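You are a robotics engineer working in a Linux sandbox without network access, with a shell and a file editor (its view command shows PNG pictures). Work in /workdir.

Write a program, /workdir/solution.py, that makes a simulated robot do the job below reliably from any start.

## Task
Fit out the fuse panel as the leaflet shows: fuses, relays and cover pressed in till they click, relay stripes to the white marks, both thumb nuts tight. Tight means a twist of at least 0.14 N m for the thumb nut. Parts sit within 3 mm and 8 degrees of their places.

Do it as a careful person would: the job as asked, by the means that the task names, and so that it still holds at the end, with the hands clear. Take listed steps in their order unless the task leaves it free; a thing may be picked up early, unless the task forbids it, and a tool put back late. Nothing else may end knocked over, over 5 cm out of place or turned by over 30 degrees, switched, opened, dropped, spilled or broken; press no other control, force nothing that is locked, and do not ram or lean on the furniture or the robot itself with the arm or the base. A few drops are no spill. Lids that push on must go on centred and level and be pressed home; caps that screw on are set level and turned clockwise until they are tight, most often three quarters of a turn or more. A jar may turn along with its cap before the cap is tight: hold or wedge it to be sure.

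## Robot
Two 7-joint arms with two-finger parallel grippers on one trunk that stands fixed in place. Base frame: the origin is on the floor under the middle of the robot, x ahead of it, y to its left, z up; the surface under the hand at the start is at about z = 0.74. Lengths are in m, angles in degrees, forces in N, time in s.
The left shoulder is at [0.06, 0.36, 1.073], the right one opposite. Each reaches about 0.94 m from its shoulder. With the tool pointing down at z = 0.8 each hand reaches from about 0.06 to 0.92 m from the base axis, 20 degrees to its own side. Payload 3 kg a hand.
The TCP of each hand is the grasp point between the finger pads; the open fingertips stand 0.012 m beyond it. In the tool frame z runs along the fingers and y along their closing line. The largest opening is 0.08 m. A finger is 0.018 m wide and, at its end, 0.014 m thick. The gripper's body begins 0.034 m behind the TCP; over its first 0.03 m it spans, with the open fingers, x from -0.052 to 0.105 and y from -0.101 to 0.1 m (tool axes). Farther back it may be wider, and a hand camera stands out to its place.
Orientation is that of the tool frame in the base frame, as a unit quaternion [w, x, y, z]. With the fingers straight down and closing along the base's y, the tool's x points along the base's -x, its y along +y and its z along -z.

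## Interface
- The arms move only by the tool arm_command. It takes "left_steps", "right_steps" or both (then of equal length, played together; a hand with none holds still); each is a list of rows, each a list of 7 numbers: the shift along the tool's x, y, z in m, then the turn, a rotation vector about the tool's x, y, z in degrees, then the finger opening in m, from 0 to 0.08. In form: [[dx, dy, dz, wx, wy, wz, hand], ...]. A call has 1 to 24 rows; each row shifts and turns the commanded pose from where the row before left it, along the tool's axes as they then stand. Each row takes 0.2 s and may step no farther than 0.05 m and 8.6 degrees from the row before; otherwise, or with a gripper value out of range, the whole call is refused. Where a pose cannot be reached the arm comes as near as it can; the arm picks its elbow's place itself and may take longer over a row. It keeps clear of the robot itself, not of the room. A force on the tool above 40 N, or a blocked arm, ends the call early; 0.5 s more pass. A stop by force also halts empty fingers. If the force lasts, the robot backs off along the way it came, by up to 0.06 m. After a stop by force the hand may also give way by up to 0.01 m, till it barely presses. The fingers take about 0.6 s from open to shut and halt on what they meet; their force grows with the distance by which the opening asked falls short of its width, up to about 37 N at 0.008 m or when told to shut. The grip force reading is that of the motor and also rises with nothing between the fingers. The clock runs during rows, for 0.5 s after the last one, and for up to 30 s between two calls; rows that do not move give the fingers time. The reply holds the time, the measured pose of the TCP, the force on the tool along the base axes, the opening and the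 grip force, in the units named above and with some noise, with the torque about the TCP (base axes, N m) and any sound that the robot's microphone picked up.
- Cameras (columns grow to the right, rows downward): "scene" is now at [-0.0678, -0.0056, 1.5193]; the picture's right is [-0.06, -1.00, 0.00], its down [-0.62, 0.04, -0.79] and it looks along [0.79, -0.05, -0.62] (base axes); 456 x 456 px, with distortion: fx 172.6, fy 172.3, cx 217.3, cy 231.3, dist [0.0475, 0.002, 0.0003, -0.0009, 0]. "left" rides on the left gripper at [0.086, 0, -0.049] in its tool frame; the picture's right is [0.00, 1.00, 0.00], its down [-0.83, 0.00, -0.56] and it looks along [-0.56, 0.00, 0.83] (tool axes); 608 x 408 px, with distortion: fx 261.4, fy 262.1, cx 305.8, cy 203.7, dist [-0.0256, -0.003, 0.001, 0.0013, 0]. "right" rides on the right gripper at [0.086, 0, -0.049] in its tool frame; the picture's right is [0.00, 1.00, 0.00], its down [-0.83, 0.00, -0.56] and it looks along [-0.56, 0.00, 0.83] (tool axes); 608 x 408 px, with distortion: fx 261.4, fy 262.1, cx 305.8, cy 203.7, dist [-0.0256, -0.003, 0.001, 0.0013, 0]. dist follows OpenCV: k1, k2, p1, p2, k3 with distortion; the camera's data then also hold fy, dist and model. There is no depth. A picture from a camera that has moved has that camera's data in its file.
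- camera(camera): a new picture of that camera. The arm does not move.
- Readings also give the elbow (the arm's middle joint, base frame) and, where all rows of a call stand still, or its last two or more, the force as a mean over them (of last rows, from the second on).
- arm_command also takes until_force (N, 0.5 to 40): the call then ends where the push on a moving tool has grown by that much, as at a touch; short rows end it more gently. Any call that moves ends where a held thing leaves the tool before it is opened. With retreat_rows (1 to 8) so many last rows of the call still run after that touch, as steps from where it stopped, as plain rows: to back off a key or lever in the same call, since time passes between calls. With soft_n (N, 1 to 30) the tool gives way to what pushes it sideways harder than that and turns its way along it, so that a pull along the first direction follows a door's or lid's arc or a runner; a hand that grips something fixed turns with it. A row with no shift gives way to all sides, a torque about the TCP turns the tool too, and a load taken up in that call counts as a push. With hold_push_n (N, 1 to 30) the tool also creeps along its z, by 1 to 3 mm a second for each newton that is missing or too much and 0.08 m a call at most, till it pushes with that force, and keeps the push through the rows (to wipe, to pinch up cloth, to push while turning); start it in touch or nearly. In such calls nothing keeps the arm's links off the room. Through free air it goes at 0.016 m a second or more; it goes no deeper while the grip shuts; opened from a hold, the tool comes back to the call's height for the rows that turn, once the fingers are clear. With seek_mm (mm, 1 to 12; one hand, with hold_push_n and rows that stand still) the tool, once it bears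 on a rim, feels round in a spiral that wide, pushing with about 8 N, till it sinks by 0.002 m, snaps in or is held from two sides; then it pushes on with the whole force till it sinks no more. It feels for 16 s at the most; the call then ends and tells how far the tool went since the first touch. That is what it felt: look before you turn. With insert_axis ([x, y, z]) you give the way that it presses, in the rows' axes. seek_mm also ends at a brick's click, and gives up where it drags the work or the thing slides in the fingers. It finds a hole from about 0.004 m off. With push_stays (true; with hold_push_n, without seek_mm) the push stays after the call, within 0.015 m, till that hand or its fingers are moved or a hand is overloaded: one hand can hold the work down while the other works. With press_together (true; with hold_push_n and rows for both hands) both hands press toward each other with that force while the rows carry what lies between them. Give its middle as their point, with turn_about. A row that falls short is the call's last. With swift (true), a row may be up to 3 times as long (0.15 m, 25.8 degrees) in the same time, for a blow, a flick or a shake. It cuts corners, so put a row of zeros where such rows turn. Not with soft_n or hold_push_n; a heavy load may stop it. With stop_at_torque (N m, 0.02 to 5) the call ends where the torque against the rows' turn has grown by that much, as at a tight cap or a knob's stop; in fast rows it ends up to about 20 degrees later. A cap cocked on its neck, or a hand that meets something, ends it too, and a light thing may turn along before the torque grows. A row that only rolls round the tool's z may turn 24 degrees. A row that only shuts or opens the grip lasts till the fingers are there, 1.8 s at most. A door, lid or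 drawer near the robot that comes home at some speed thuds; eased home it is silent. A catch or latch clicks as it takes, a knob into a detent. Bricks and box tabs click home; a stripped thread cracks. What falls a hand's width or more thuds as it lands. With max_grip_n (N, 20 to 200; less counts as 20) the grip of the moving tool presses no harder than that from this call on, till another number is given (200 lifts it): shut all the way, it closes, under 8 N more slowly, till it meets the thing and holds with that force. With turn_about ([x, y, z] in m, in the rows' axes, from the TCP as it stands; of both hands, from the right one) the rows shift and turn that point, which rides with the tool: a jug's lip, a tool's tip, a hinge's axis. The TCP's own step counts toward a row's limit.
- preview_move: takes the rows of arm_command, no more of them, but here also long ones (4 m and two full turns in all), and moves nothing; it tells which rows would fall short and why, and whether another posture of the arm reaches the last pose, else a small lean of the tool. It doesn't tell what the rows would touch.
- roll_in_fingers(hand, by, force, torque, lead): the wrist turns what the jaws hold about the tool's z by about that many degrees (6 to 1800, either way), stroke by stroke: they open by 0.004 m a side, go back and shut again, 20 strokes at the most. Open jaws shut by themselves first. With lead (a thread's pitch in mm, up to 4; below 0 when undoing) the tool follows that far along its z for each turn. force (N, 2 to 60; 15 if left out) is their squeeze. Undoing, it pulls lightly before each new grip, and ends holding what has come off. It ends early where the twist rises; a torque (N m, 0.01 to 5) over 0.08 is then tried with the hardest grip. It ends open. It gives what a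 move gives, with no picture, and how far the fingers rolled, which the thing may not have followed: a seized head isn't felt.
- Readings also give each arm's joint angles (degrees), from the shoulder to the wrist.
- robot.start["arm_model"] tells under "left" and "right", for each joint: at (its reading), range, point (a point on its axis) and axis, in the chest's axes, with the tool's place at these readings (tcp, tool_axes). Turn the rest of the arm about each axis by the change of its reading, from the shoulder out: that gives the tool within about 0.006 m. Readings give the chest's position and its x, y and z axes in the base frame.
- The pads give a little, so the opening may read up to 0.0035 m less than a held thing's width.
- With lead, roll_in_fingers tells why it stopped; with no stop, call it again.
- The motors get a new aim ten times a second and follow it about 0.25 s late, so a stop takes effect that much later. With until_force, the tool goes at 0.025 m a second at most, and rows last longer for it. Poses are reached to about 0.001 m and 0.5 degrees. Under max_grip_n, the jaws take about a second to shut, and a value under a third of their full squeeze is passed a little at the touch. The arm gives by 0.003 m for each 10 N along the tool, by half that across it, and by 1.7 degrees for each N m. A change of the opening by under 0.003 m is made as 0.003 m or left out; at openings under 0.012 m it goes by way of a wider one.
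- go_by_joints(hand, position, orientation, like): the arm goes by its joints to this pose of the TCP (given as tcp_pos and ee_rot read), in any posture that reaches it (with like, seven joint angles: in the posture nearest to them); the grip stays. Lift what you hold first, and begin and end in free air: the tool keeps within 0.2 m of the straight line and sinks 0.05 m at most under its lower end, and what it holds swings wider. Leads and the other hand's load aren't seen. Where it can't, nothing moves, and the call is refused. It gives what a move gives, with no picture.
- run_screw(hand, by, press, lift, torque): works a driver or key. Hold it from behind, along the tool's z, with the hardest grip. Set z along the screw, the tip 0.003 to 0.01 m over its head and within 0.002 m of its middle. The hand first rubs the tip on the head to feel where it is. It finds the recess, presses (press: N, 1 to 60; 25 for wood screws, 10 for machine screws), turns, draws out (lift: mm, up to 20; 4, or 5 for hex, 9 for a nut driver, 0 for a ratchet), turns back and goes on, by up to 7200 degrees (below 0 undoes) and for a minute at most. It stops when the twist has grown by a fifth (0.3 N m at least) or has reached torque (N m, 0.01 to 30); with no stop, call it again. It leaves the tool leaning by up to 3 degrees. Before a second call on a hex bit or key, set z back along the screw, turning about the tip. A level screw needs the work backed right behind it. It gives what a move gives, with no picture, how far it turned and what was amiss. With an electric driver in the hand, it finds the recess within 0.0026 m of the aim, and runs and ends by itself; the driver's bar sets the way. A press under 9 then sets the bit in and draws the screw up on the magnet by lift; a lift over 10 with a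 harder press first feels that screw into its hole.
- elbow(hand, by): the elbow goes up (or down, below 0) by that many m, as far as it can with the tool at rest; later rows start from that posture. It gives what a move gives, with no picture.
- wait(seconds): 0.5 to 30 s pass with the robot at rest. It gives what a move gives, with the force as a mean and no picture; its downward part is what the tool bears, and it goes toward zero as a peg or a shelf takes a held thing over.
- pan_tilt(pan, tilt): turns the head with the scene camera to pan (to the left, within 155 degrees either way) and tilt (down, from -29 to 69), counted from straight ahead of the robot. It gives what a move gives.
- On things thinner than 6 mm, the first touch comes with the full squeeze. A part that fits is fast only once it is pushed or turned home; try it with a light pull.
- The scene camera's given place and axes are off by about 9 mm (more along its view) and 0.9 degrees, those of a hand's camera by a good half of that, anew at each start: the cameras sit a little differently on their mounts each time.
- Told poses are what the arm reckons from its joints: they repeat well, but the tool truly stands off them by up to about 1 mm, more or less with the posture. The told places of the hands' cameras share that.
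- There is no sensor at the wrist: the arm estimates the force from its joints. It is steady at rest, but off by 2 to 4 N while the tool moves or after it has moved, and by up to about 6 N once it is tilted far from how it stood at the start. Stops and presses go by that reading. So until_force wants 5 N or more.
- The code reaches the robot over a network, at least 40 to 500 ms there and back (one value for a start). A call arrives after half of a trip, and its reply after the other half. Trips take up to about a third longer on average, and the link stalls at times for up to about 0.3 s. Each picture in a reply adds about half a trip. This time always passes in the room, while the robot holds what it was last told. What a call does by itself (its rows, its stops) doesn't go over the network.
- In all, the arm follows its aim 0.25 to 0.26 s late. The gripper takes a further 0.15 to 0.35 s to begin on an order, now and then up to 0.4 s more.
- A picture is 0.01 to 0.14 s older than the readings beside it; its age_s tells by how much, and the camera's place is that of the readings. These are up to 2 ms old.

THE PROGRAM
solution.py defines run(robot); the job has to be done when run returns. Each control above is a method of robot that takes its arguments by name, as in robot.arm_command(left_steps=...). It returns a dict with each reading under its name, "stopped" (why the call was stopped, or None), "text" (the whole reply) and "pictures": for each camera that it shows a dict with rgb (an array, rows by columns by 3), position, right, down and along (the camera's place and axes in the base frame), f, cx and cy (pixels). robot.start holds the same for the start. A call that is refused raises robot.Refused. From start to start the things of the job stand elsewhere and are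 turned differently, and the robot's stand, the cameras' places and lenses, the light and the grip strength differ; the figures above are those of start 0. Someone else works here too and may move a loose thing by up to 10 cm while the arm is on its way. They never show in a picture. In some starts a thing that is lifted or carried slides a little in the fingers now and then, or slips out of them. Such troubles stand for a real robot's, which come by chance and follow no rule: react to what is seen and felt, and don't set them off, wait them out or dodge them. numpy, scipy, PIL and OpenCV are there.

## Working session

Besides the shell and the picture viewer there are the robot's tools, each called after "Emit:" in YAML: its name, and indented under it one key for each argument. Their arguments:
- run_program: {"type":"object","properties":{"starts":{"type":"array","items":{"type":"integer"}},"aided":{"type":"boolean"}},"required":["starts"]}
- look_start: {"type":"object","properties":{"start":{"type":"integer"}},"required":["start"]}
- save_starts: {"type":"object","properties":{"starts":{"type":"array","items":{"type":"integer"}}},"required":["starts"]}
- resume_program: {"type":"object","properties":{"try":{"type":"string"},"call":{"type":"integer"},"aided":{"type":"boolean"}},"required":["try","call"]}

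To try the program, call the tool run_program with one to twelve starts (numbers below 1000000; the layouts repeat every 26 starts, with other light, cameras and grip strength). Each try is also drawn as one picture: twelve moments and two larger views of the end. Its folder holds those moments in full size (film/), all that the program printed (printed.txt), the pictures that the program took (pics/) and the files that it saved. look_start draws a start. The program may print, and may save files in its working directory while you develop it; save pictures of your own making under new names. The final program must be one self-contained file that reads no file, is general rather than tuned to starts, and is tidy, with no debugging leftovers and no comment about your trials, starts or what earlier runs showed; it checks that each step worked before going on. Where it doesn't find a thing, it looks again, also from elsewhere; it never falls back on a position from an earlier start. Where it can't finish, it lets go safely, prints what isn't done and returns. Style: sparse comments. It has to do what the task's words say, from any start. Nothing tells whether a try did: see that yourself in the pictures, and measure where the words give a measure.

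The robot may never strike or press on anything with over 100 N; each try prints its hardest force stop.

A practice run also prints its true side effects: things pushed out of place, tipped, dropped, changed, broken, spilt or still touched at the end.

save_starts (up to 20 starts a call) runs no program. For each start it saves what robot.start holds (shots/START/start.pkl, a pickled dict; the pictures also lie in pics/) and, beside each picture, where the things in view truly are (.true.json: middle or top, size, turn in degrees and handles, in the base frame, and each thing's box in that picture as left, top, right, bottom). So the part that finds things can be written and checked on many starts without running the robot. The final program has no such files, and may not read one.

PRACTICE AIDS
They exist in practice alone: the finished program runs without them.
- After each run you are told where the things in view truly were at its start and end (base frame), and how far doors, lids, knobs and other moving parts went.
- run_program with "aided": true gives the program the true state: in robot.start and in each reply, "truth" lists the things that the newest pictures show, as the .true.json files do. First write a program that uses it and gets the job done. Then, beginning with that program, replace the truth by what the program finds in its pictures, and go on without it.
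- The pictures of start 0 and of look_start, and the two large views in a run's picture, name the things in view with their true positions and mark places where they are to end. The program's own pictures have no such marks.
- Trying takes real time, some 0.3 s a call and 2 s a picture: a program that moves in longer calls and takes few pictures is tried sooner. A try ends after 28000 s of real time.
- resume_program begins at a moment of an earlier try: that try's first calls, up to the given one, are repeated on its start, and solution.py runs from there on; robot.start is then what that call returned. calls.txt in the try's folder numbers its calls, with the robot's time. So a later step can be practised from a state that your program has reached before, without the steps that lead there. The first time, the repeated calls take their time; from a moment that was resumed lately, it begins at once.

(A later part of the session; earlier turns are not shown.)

View /workdir/runs/018_start15/film.png

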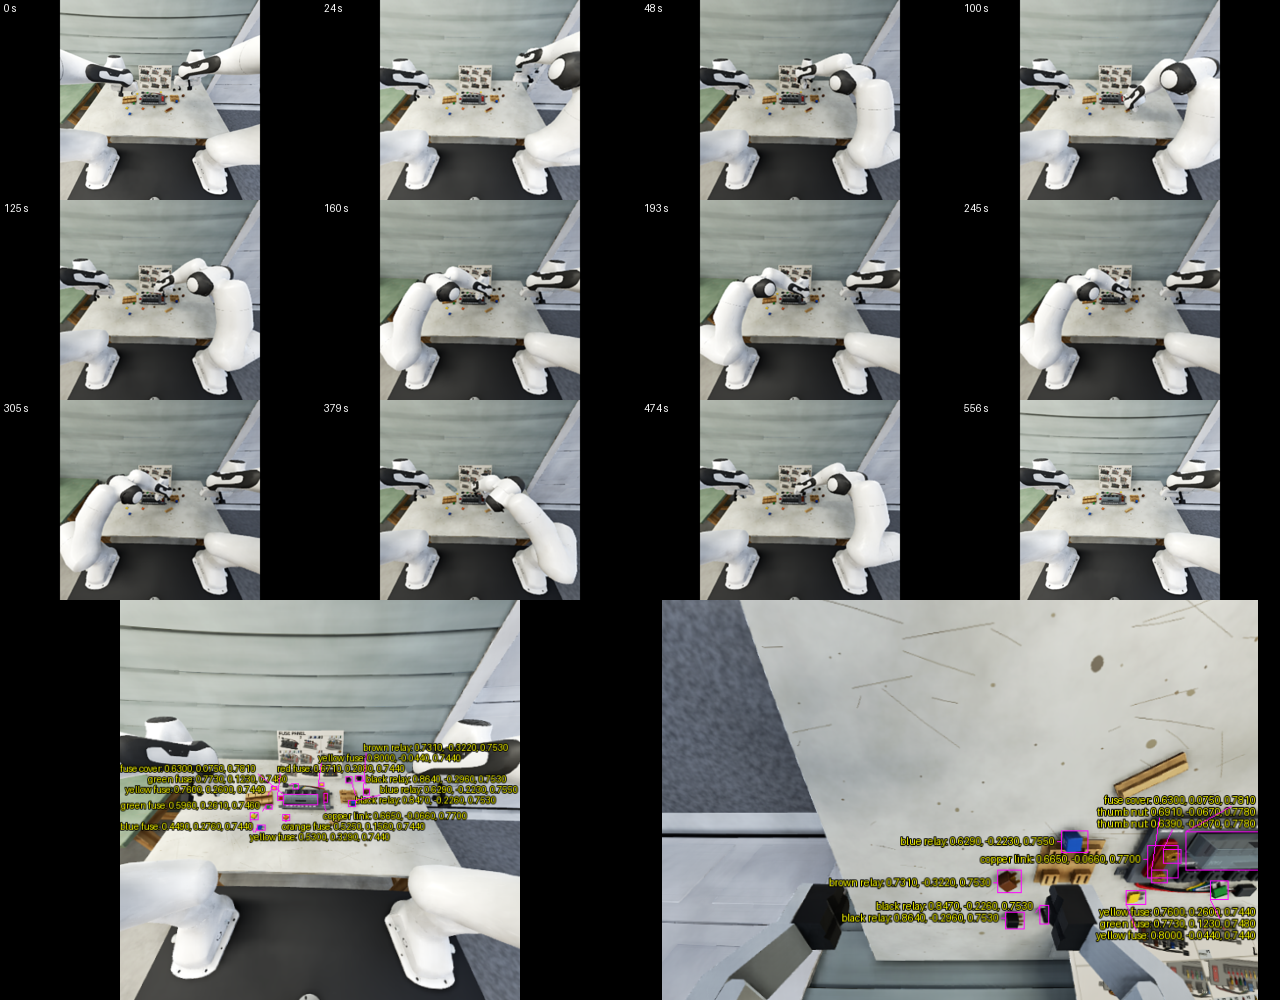

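```bash
cd /workdir; ls; wc -l src/*.py dev/*.py
```

```text
dev
pics
runs
shots
solution.py
src
start0
tmp
    99 src/a_head.py
   138 src/b_arm.py
   232 src/c_shapes.py
   353 src/d_view.py
   264 src/e_find.py
   259 src/f_plan.py
   387 src/g_job.py
    26 dev/acc.py
    41 dev/ba.py
    23 dev/bench.py
    43 dev/calib_test.py
    13 dev/data.py
    18 dev/dbg.py
    35 dev/dims.py
    20 dev/dry.py
    28 dev/find_test.py
    20 dev/geo.py
    32 dev/geo2.py
    17 dev/held.py
    68 dev/hooks.py
    20 dev/idt.py
    46 dev/log.py
    13 dev/mont.py
    15 dev/old.py
    29 dev/ortho0.py
    30 dev/ov.py
    30 dev/plan_test.py
    14 dev/pm.py
    13 dev/pmap.py
    23 dev/t_survey.py
    16 dev/truth.py
    12 dev/x1.py
    28 dev/x2.py
    16 dev/x3.py
    31 dev/x4.py
    52 dev/x5.py
    12 dev/x6.py
    55 dev/x_lib.py
  2571 total
```

```bash
cd /workdir; cat src/a_head.py src/b_arm.py src/c_shapes.py
```

```text
"""Fit out the fuse panel: four relays, eight fuses, the main link with its thumb nuts, the cover.

The hand cameras are calibrated on the panel's lettering, and known shapes are matched to their
pictures to find every part. A relay or fuse is picked up as it lies and passed to the other hand,
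which takes it by the head and presses it in.
"""
import collections
import contextlib
import copy
import itertools

import cv2
import numpy as np
from scipy.optimize import least_squares
from scipy.spatial.transform import Rotation

MM = 0.001
X, Y, Z = np.eye(3)


class Setback(Exception):
    """A step did not work out."""


# ---------------------------------------------------------------- poses (4 x 4, also in stacks)

def frame(axes=np.eye(3), origin=(0, 0, 0)):
    axes, origin = np.asarray(axes, float), np.asarray(origin, float)
    pose = np.zeros(np.broadcast_shapes(axes.shape[:-2], origin.shape[:-1]) + (4, 4))
    pose[..., :3, :3], pose[..., :3, 3], pose[..., 3, 3] = axes, origin, 1
    return pose


def shift(offset):
    return frame(origin=offset)


def spin(vector):
    vector = np.asarray(vector, float)
    return frame(Rotation.from_rotvec(vector.reshape(-1, 3)).as_matrix().reshape(vector.shape + (3,)))


def turn(axis, degrees):
    return spin(np.radians(degrees)[..., None] * axis)


def inverse(pose):
    axes = np.swapaxes(pose[..., :3, :3], -1, -2)
    return frame(axes, -(axes @ pose[..., :3, 3:])[..., 0])


def carry(pose, points):
    points = np.asarray(points, float)
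    moved = points @ np.swapaxes(pose[..., :3, :3], -1, -2)
    return moved + (pose[..., :3, 3] if points.ndim == 1 else pose[..., None, :3, 3])


def spot(pose):
    return pose[..., :3, 3]


def rotation_vector(pose):
    return Rotation.from_matrix(pose[..., :3, :3]).as_rotvec()


def heading(vector):
    return np.degrees(np.arctan2(vector[..., 1], vector[..., 0]))


def length(vector):
    return np.linalg.norm(vector, axis=-1)


def unit(vector):
    return vector / np.maximum(length(vector), 1e-9)[..., None]


def degrees_from(cosine):
    return np.degrees(np.arccos(np.clip(cosine, -1, 1)))


def apart(a, b):
    """Distance and angle between two poses."""
    cosine = ((a[..., :3, :3] * b[..., :3, :3]).sum((-1, -2)) - 1) / 2
    return length(spot(a) - spot(b)), degrees_from(cosine)


def downward(yaw=0.0, pitch=0.0):
    """Tool pointing down, its camera facing along yaw; pitch lowers the camera's side."""
    return turn(Z, yaw) @ turn(Y, 180 - np.asarray(pitch))


def grid(*ranges):
    return np.stack(np.meshgrid(*ranges, indexing='ij'), -1).reshape(-1, len(ranges)).astype(float)


def span(half, step):
    return np.arange(-(half // step), half // step + 1) * step


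# ---------------------------------------------------------------- arms

class Chain:
    """Joint model of one arm."""

    EASY = np.radians([10, 30, 0, 110, 0, 50, -45])
    STRAIN = np.array([0.3, 0, 1.0, 0, 0.25, 0, 0.02])

    def __init__(self, start, side):
        model = start['arm_model'][side]
        chest = frame(np.transpose(start['chest axes']), start['chest position'])
        self.zero = np.radians(model['at'])
        self.low, self.high = np.radians(np.array(model['range']) + [8, -8]).T
        self.low[3] = np.radians(40)
        self.axes = unit(np.array(model['axis'])) @ chest[:3, :3].T
        self.points = carry(chest, model['point'])
        self.tool = chest @ spin(rotation_vector(frame(np.transpose(model['tool_axes']))))
        self.tool[:3, 3] = carry(chest, model['tcp'])
        self.skew = np.cross(np.eye(3), self.axes[:, None])

    def forward(self, q):
        rotation, origin = np.eye(3), np.zeros((len(q), 3))
        axes, points = np.empty((2, len(q), 7, 3))
        angle = (q - self.zero)[..., None, None]
        steps = np.eye(3) + np.sin(angle) * self.skew + (1 - np.cos(angle)) * (self.skew @ self.skew)
        for i, point in enumerate(self.points):
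            axes[:, i], points[:, i] = rotation @ self.axes[i], rotation @ point + origin
            rotation = rotation @ steps[:, i]
            origin = points[:, i] - rotation @ point
        return frame(rotation, origin) @ self.tool, axes, points

    def descend(self, goals, q, rounds=40):
        for i in range(rounds):
            tool, axes, points = self.forward(q)
            miss = np.hstack([3 * (spot(goals) - spot(tool)), rotation_vector(goals @ inverse(tool))])
            slope = np.concatenate([3 * np.cross(axes, spot(tool)[:, None] - points), axes], -1)
            ease = self.STRAIN * (self.EASY - q)
            ease += 3 * (np.maximum(self.low + 0.45 - q, 0) - np.maximum(q - self.high + 0.45, 0))
            ease *= 0.3 * (i < rounds - 8)
            normal = np.swapaxes(slope, 1, 2) @ slope + 0.002 * np.eye(6)
            rest = miss[..., None] - np.swapaxes(slope, 1, 2) @ ease[..., None]
            step = ease + (slope @ np.linalg.solve(normal, rest))[..., 0]
            q = np.clip(q + step / np.maximum(1, np.abs(step).max(1, keepdims=True) / 0.4), self.low, self.high)
        distance, angle = apart(goals, self.forward(q)[0])
        cramp = np.maximum(0.45 - np.minimum(q - self.low, self.high - q), 0)
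        strain = (self.STRAIN * (q - self.EASY) ** 2 + 3 * cramp ** 2).sum(1)
        return q, np.where((distance < MM) & (angle < 0.5), strain, np.inf)

    def solve(self, goals):
        """The easiest posture for each goal and its strain, infinite where out of reach."""
        goals = goals.reshape(-1, 4, 4)
        seeds = np.tile(self.EASY, (len(goals), 2, 1))
        seeds[..., 6] = np.radians([-130, 40])
        q, strain = self.descend(np.repeat(goals, 2, 0), seeds.reshape(-1, 7))
        best = 2 * np.arange(len(goals)) + strain.reshape(-1, 2).argmin(1)
        return q[best], strain[best]


class Arm:
    def __init__(self, robot, side, state):
        self.robot, self.side, self.state = robot, side, state
        self.sign = 1 if side == 'left' else -1
        self.chain = Chain(robot.start, side)
        self.camera = Camera(robot.start['pictures'][side], self.pose)
        self.opening = min(self.width, 0.08)
        self.load, self.clicks = None, 0

    @property
    def pose(self):
        w, x, y, z = self.state[self.side + '_ee_rot']
        return frame(Rotation.from_quat([x, y, z, w]).as_matrix(), self.state[self.side + '_tcp_pos'])

    @property
    def joints(self):
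        return np.radians(self.state[self.side + '_joint angles'])

    @property
    def width(self):
        return self.state[self.side + '_grip_width']

    def free_roll(self, joints):
        """How many degrees the wrist can roll back and on, about the tool's z, from that posture."""
        tool, axes, _ = self.chain.forward(joints[None])
        room = np.degrees([joints[6] - self.chain.low[6], self.chain.high[6] - joints[6]]) - 15
        return room if axes[0, 6] @ tool[0, :3, 2] > 0 else room[::-1]

    def play(self, steps, **options):
        """Run steps in the tool's axes (m, degrees); returns why they stopped early, if they did."""
        rows = [[*map(float, step), float(self.opening)] for step in steps]
        for i in range(0, len(rows), 24):
            self.state.update(self.robot.arm_command(**{self.side + '_steps': rows[i:i + 24]}, **options))
            self.clicks += any(word in self.state['text'].partition('heard')[2] for word in ('snap', 'click'))
            if self.state['stopped']:
                break
        return self.state['stopped']

    def move(self, goal, step=0.03, rest=0, **options):
        """Straight to the goal; returns why it stopped early, if it did."""
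        way = inverse(self.pose) @ goal
        twist = rotation_vector(way)
        count = int(max(1, np.ceil(length(spot(way)) / step), np.ceil(np.degrees(length(twist)) / 8)))
        steps = [[*spin(twist * i / count)[:3, :3].T @ spot(way) / count, *np.degrees(twist) / count]
                 for i in range(count)]
        return self.play(steps + [np.zeros(6)] * rest, **options)

    def rise(self, height, **options):
        return self.move(shift(height * Z) @ self.pose, **options)

    def roll(self, degrees, step, **options):
        count = int(np.ceil(abs(degrees) / step))
        return self.play([[0, 0, 0, 0, 0, degrees / count]] * count, **options)

    def settle(self, goal, **options):
        """Down to the goal in two moves; the second makes up for what the first has missed."""
        halfway = shift(max(spot(self.pose)[2] - spot(goal)[2], 0) / 2 * Z) @ goal
        return self.move(halfway, step=0.012, **options) or self.move(goal, step=0.006, **options)

    def swing(self, goal, posture):
        x, y, z, w = Rotation.from_matrix(goal[:3, :3]).as_quat().tolist()
        try:
            self.state.update(self.robot.go_by_joints(
                hand=self.side, position=spot(goal).tolist(), orientation=[w, x, y, z],
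                like=np.degrees(posture).tolist()))
        except self.robot.Refused:
            return False
        return not self.state['stopped']

    def grip(self, opening, **options):
        self.opening = min(opening, 0.08)
        self.play([np.zeros(6)], **options)

    def holds(self):
        return self.load is not None and abs(self.width + MM - self.load.width) < 4 * MM

    def look(self):
        self.play([np.zeros(6)])
        return View(self.robot.camera(camera=self.side)['pictures'][self.side], self.camera, self.width)

# ---------------------------------------------------------------- shapes

class Boxes:
    """A set of oriented boxes."""

    def __init__(self, poses=(), halves=()):
        self.poses, self.halves = np.reshape(poses, (-1, 4, 4)), np.reshape(halves, (-1, 1, 3))
        self.back = inverse(self.poses)

    def __add__(self, other):
        return Boxes(np.vstack([self.poses, other.poses]), np.vstack([self.halves, other.halves]))

    def at(self, pose):
        return Boxes(pose @ self.poses, self.halves)

    def near(self, point, radius):
        keep = self.distances(point)[:, 0] < radius
        return Boxes(self.poses[keep], self.halves[keep])

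    @staticmethod
    def outside(points, half):
        x, y, z = np.moveaxis(np.abs(points) - half, -1, 0)
        beyond = np.sqrt(np.maximum(x, 0) ** 2 + np.maximum(y, 0) ** 2 + np.maximum(z, 0) ** 2)
        return beyond + np.minimum(np.maximum(np.maximum(x, y), z), 0)

    def distances(self, points):
        return self.outside(carry(self.back, np.reshape(points, (-1, 3))), self.halves)

    def gaps(self, poses, cloud, limit=0.05):
        """For each pose of a cloud of points, its least distance to the boxes, up to the limit."""
        gaps, middle = np.full(len(poses), limit), cloud.mean(0)
        nearby = self.distances(carry(poses, middle)) < length(cloud - middle).max() + limit
        for back, half, near in zip(self.back, self.halves, nearby):
            gaps[near] = np.minimum(gaps[near], self.outside(carry(back @ poses[near], cloud), half).min(1))
        return gaps

    def clearance(self, points):
        return self.distances(points).min(0, initial=1.0).reshape(np.shape(points)[:-1])

    def hide(self, points, eyes):
        """For each box, which of the points it hides from the eyes."""
        origin = carry(self.back, points)
        ray = carry(self.back, np.reshape(eyes, (-1, 3))) - origin + 1e-12
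        first, second = (-self.halves - origin) / ray, (self.halves - origin) / ray
        enter, leave = np.minimum(first, second).max(-1), np.maximum(first, second).min(-1)
        return (enter < leave) & (leave > 0) & (enter < 1)

    def corners(self):
        return carry(self.poses, grid(*[[-1, 1]] * 3) * self.halves)

    def skin(self, pitch):
        """Points along the boxes' edges and over their far faces."""
        clouds = []
        for pose, half in zip(self.poses, self.halves[:, 0]):
            points = grid(*[np.linspace(-1, 1, int(np.ceil(2 * h / pitch)) + 1) for h in half])
            clouds.append(carry(pose, points[((np.abs(points) == 1).sum(1) > 1) | (points[:, 2] == 1)] * half))
        return np.vstack(clouds)


class Piece:
    """A box or upright cylinder, in mm, with rounded edges and the paint that it shows."""

    def __init__(self, xs, ys, zs, paint=None, radius=0.0, sides=4):
        low, high = np.sort([xs, ys, zs]).T * MM
        self.centre, self.half = (low + high) / 2, (high - low) / 2
        self.paint, self.radius, self.sides = paint, radius * MM, sides

    def edges(self, pitch):
        """Rows of point, normal of one face, normal of the other face, length stood for."""
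        half = self.half - self.radius
        angle = (np.arange(self.sides) + 0.5) * 2 * np.pi / self.sides
        ring = np.c_[np.cos(angle), np.sin(angle), 0 * angle] * half / np.cos(np.pi / self.sides)
        normals = unit(np.cross(np.roll(ring, -1, 0) - ring, Z))
        rows = []
        for i, corner in enumerate(ring):
            lines = [(corner - half * Z, corner + half * Z, normals[i], normals[i - 1])]
            lines += [(corner + half * up, ring[(i + 1) % self.sides] + half * up, normals[i], up) for up in (Z, -Z)]
            for a, b, one, other in lines:
                count = int(np.ceil(length(b - a) / pitch)) if length(b - a) > 1.2 * MM else 0
                rows += [[*self.centre + a + (b - a) * (k + 0.5) / count, *one, *other, length(b - a) / count]
                         for k in range(count)]
        return np.array(rows)

    def faces(self):
        """Rows of point, normal, area stood for."""
        rows = []
        for axis, side in itertools.product(range(3), (1, -1)):
            normal, across = side * np.eye(3)[axis], np.delete(np.eye(3) * self.half, axis, 0)
            area = 4 * length(across).prod()
            if self.paint and length(across).min() > MM and (self.sides == 4 or axis == 2):
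                spots = grid(*[[-0.6, 0, 0.6] if length(a) > 6 * MM else [-0.4, 0.4] for a in across]) @ across
                rows += [[*self.centre + normal * self.half + p, *normal, area / len(spots)] for p in spots]
        return np.reshape(rows, (-1, 7))


class Shape:
    """Pieces that make a thing; the first is its body."""

    def __init__(self, *pieces, pitch=4.0):
        self.pieces = pieces
        self.boxes = boxes_of(pieces)
        edges = [p.edges(pitch * MM) for p in pieces]
        self.owner = np.repeat(np.arange(len(pieces)), [len(e) for e in edges])
        self.points, self.one, self.other, size = np.split(np.vstack(edges), [3, 6, 9], 1)
        self.size, self.radius = size[:, 0], np.array([p.radius for p in pieces])[self.owner]
        self.corners = self.boxes.corners().reshape(-1, 3)
        faces = [p.faces() for p in pieces]
        self.face_owner = np.repeat(np.arange(len(pieces)), [len(f) for f in faces])
        self.face_points, self.face_normals, self.areas = np.split(np.vstack(faces), [3, 6], 1)
        self.paints = np.array([p.paint or '' for p in pieces])

    def surface(self, poses, eye):
        """Visible face samples of all poses: pose index, sample index, point, area as seen."""
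        eyes = carry(inverse(poses), eye)
        facing = (unit(eyes[:, None] - self.face_points) * self.face_normals).sum(-1)
        k, f = np.nonzero(facing > 0.15)
        shown = ~self.boxes.hide(self.face_points[f] + 0.02 * MM * self.face_normals[f], eyes[k]).any(0)
        k, f = k[shown], f[shown]
        return k, f, carry(poses, self.face_points)[k, f], self.areas[f, 0] * facing[k, f]

    def outline(self, poses, eye):
        """Visible contour samples of all poses: pose index, sample index, point, outward normal."""
        eyes = carry(inverse(poses), eye)
        rays = eyes[:, None] - self.points
        k, e = np.nonzero((rays * self.one).sum(-1) * (rays * self.other).sum(-1) < 0)
        normal = unit(np.cross(np.cross(self.one[e], self.other[e]), rays[k, e]))
        normal *= np.sign((normal * (self.one + self.other)[e]).sum(-1, keepdims=True))
        point = self.points[e] + self.radius[e, None] * normal
        hidden = self.boxes.hide(point + 0.3 * MM * (normal + unit(rays[k, e])), eyes[k])
        hidden[self.owner[e], np.arange(len(e))] = False
        k, e, point, normal = (a[~hidden.any(0)] for a in (k, e, point, normal))
        axes = poses[k, :3, :3]
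        return k, e, (axes @ point[..., None])[..., 0] + spot(poses)[k], (axes @ normal[..., None])[..., 0]


def about(centre, size):
    return centre - size / 2, centre + size / 2


def pads(opening):
    """The finger pads, by their outer, lower and far edges; the inner ones are grooved."""
    inner = opening / MM / 2
    shape = Shape(*[Piece((-8.75, 8.75), (s * inner, s * (inner + 9.3)), (-5.4, 9.6), 'black') for s in (1, -1)],
                  pitch=1.5)
    x, y, z = np.abs(shape.points.T) / MM - [[0], [inner], [0]]
    shape.size *= (x > 8.7) & ((y > 2) & (y < 8) | (y > 9.2) & (z < 7))
    return shape


def boxes_of(pieces):
    return Boxes([shift(p.centre) for p in pieces], [p.half for p in pieces])


def finger_boxes(opening, layers=((9, 0, 14, -5.5, 10), (9.5, 8, 19, -12, -5.5), (10, 12, 25, -19, -12),
                                  (11, 3, 27, -34, -19))):
    return boxes_of([Piece((-x, x), side * (opening / MM / 2 + np.array([a, b])), (top, bottom))
                     for side in (1, -1) for x, a, b, top, bottom in layers])


def cable(width, course):
    """Boxes along a course of x, y and height, in mm."""
    starts, ends = np.array(course[:-1]) * MM, np.array(course[1:]) * MM
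    poses = shift((starts + ends) / 2 * [1, 1, 0]) @ turn(Z, heading(ends - starts))
    return Boxes(poses, np.c_[length(ends - starts) / 2, np.full(len(ends), width * MM / 2), (starts + ends)[:, 2] / 2])


def finger_tips(opening):
    return finger_boxes(opening, [(9, 0, 14, 11.9, 12)])


HAND = boxes_of([Piece((-32, 32), (-101, 101), (-105, -34)), Piece((-52, -32), (-12, 12), (-66, -34)),
                 Piece((32, 105), (-25, 25), (-80, -34))])
WRIST = boxes_of([Piece((-55, 55), (-55, 55), (-280, -105))])

# The panel's frame: on the table under the middle of the fuse block, x away from the robot.
PLATE_TOP = 18
FUSE_SLOTS = [(0, 77 - 22 * i) for i in range(8)]
RELAY_SOCKETS = [(77.2, 77.7 - 50 * i) for i in range(4)]
STUDS = [(8.8, -142.2), (60.8, -142.2)]
PANEL = Shape(
    Piece((-46, 109.5), (-169.5, 109), (0, PLATE_TOP), 'slate'), Piece((-8, 78), (-156.5, -128), (18, 29), 'red'),
    Piece((-19, 19), (-92, 92), (18, 32)),
    *[Piece(about(x, 30), about(y, 30), (18, 30)) for x, y in RELAY_SOCKETS],
    *[Piece(about(x, 6), about(y, 6), (29, 40)) for x, y in STUDS],
    *[Piece(about(x, 21), ys, (0, 5)) for x in (-22, 84) for ys in ((109, 126), (-187, -169))],
    Piece((139, 168), (93, 132), (0, 16)))
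LOOM = (cable(11, [(153.5, 93, 10), (154, 0, 9), (152, -45, 8), (143, -90, 8)])
        + cable(7, [(145, -90, 8), (135, -123, 10), (124, -139, 12), (110, -143, 12)])
        + cable(6, [(139, -85, 8), (128, -103, 11), (110, -111, 12)])
        + cable(34, [(110, 15, 11), (132, 13, 11)]) + cable(22, [(132, 11, 8), (148, -6, 8)]))
# Lettering on the plate: centre of its ink, half height and half width of a window around it.
LABELS = np.array(
    [(-34.8, y, 8, 11) for y in (76.75, 54.85, 32.55, 10.75, -10.95, -33.45, -55.2, -77.45)]
    + [(52.75, 77.9, 7, 20), (52.45, 27.8, 7, 20), (52.45, -22.45, 7, 17), (52.45, -73.0, 7, 20),
       (-24.6, -141.75, 6, 23.5)]) * MM
LABEL_SPOTS = np.c_[LABELS[:, :2], np.full(len(LABELS), PLATE_TOP * MM)]


# Parts have their origin in the body's middle and z pointing the way they go in.
def fuse_shape(colour):
    shape = Shape(Piece((-4, 4), (-14, 14), (-11, 11), colour, 1.4),
                  Piece((-4.5, 4.5), (-14.5, 14.5), (-11, -8), colour, 0.9),
                  *[Piece((-0.5, 0.5), about(y, 8), (11, 22.8)) for y in (8.4, -8.4)])
    shape.size *= np.choose(shape.owner, [1, 0.5 * (shape.points[:, 2] < -9.2 * MM), 2, 2])
    shape.areas[shape.face_owner == 1] *= 0.3
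    return shape


def relay_shape(colour):
    blades = [Piece(about(x, 1), about(y, 6.3), (12, 24), 'blade') for x, y in ((6.7, 0), (-6.7, 6.4), (-6.7, -6.4))]
    return Shape(Piece((-13, 13), (-13, 13), (-12.1, 12.1), colour, 1.2), *blades,
                 Piece((6.5, 11), (-11, 11), (-12.45, -12.4), 'white'))


def hole(x, diameter, z):
    return Piece(about(x, diameter), about(0, diameter), about(z, 0.1), sides=8)


NUT = Shape(Piece((-10.2, 10.2), (-10.2, 10.2), (-4.5, 4.5), 'brass', 0.6, 20),
            Piece((-7, 7), (-7, 7), (4.5, 8.5), sides=12), hole(0, 6.6, -4.55))
LINK = Shape(Piece((-38, 38), (-10, 10), (-1.4, 1.4), 'copper'), hole(26, 7.5, -1.45), hole(-26, 7.5, -1.45))
COVER = Shape(Piece((-96.5, 96.5), (-22.5, 22.5), (-20, 20), 'glass'), pitch=8)
FUSE_RACK = Shape(Piece((-56, 56), (-82, 82), (0, 4), 'wood'),
                  *[Piece(about(x, 39), (-79, 79), (4, 18)) for x in (32, -32)], pitch=12)
RELAY_RACK = Shape(Piece((-56, 56), (-55, 55), (0, 4), 'wood'),
                   *[Piece(about(x, 31), about(y, 30), (4, 17)) for x, y in grid([-32, 32], [-30, 30])], pitch=10)
LINK_REST = Shape(Piece((-50, 50), (-16, 16), (0, 4), 'wood'), Piece((-47, 47), (-7, 7), (4, 14)), pitch=8)

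SLOPE = turn(Y, 31)
LEAFLET = boxes_of([Piece((-2, 30), (-211, 211), (0, 315))]).at(SLOPE) + boxes_of(
    [Piece((x, 198), (-211, 211), (0, z)) for x, z in ((0, 8), (60, 100), (120, 200))])
```

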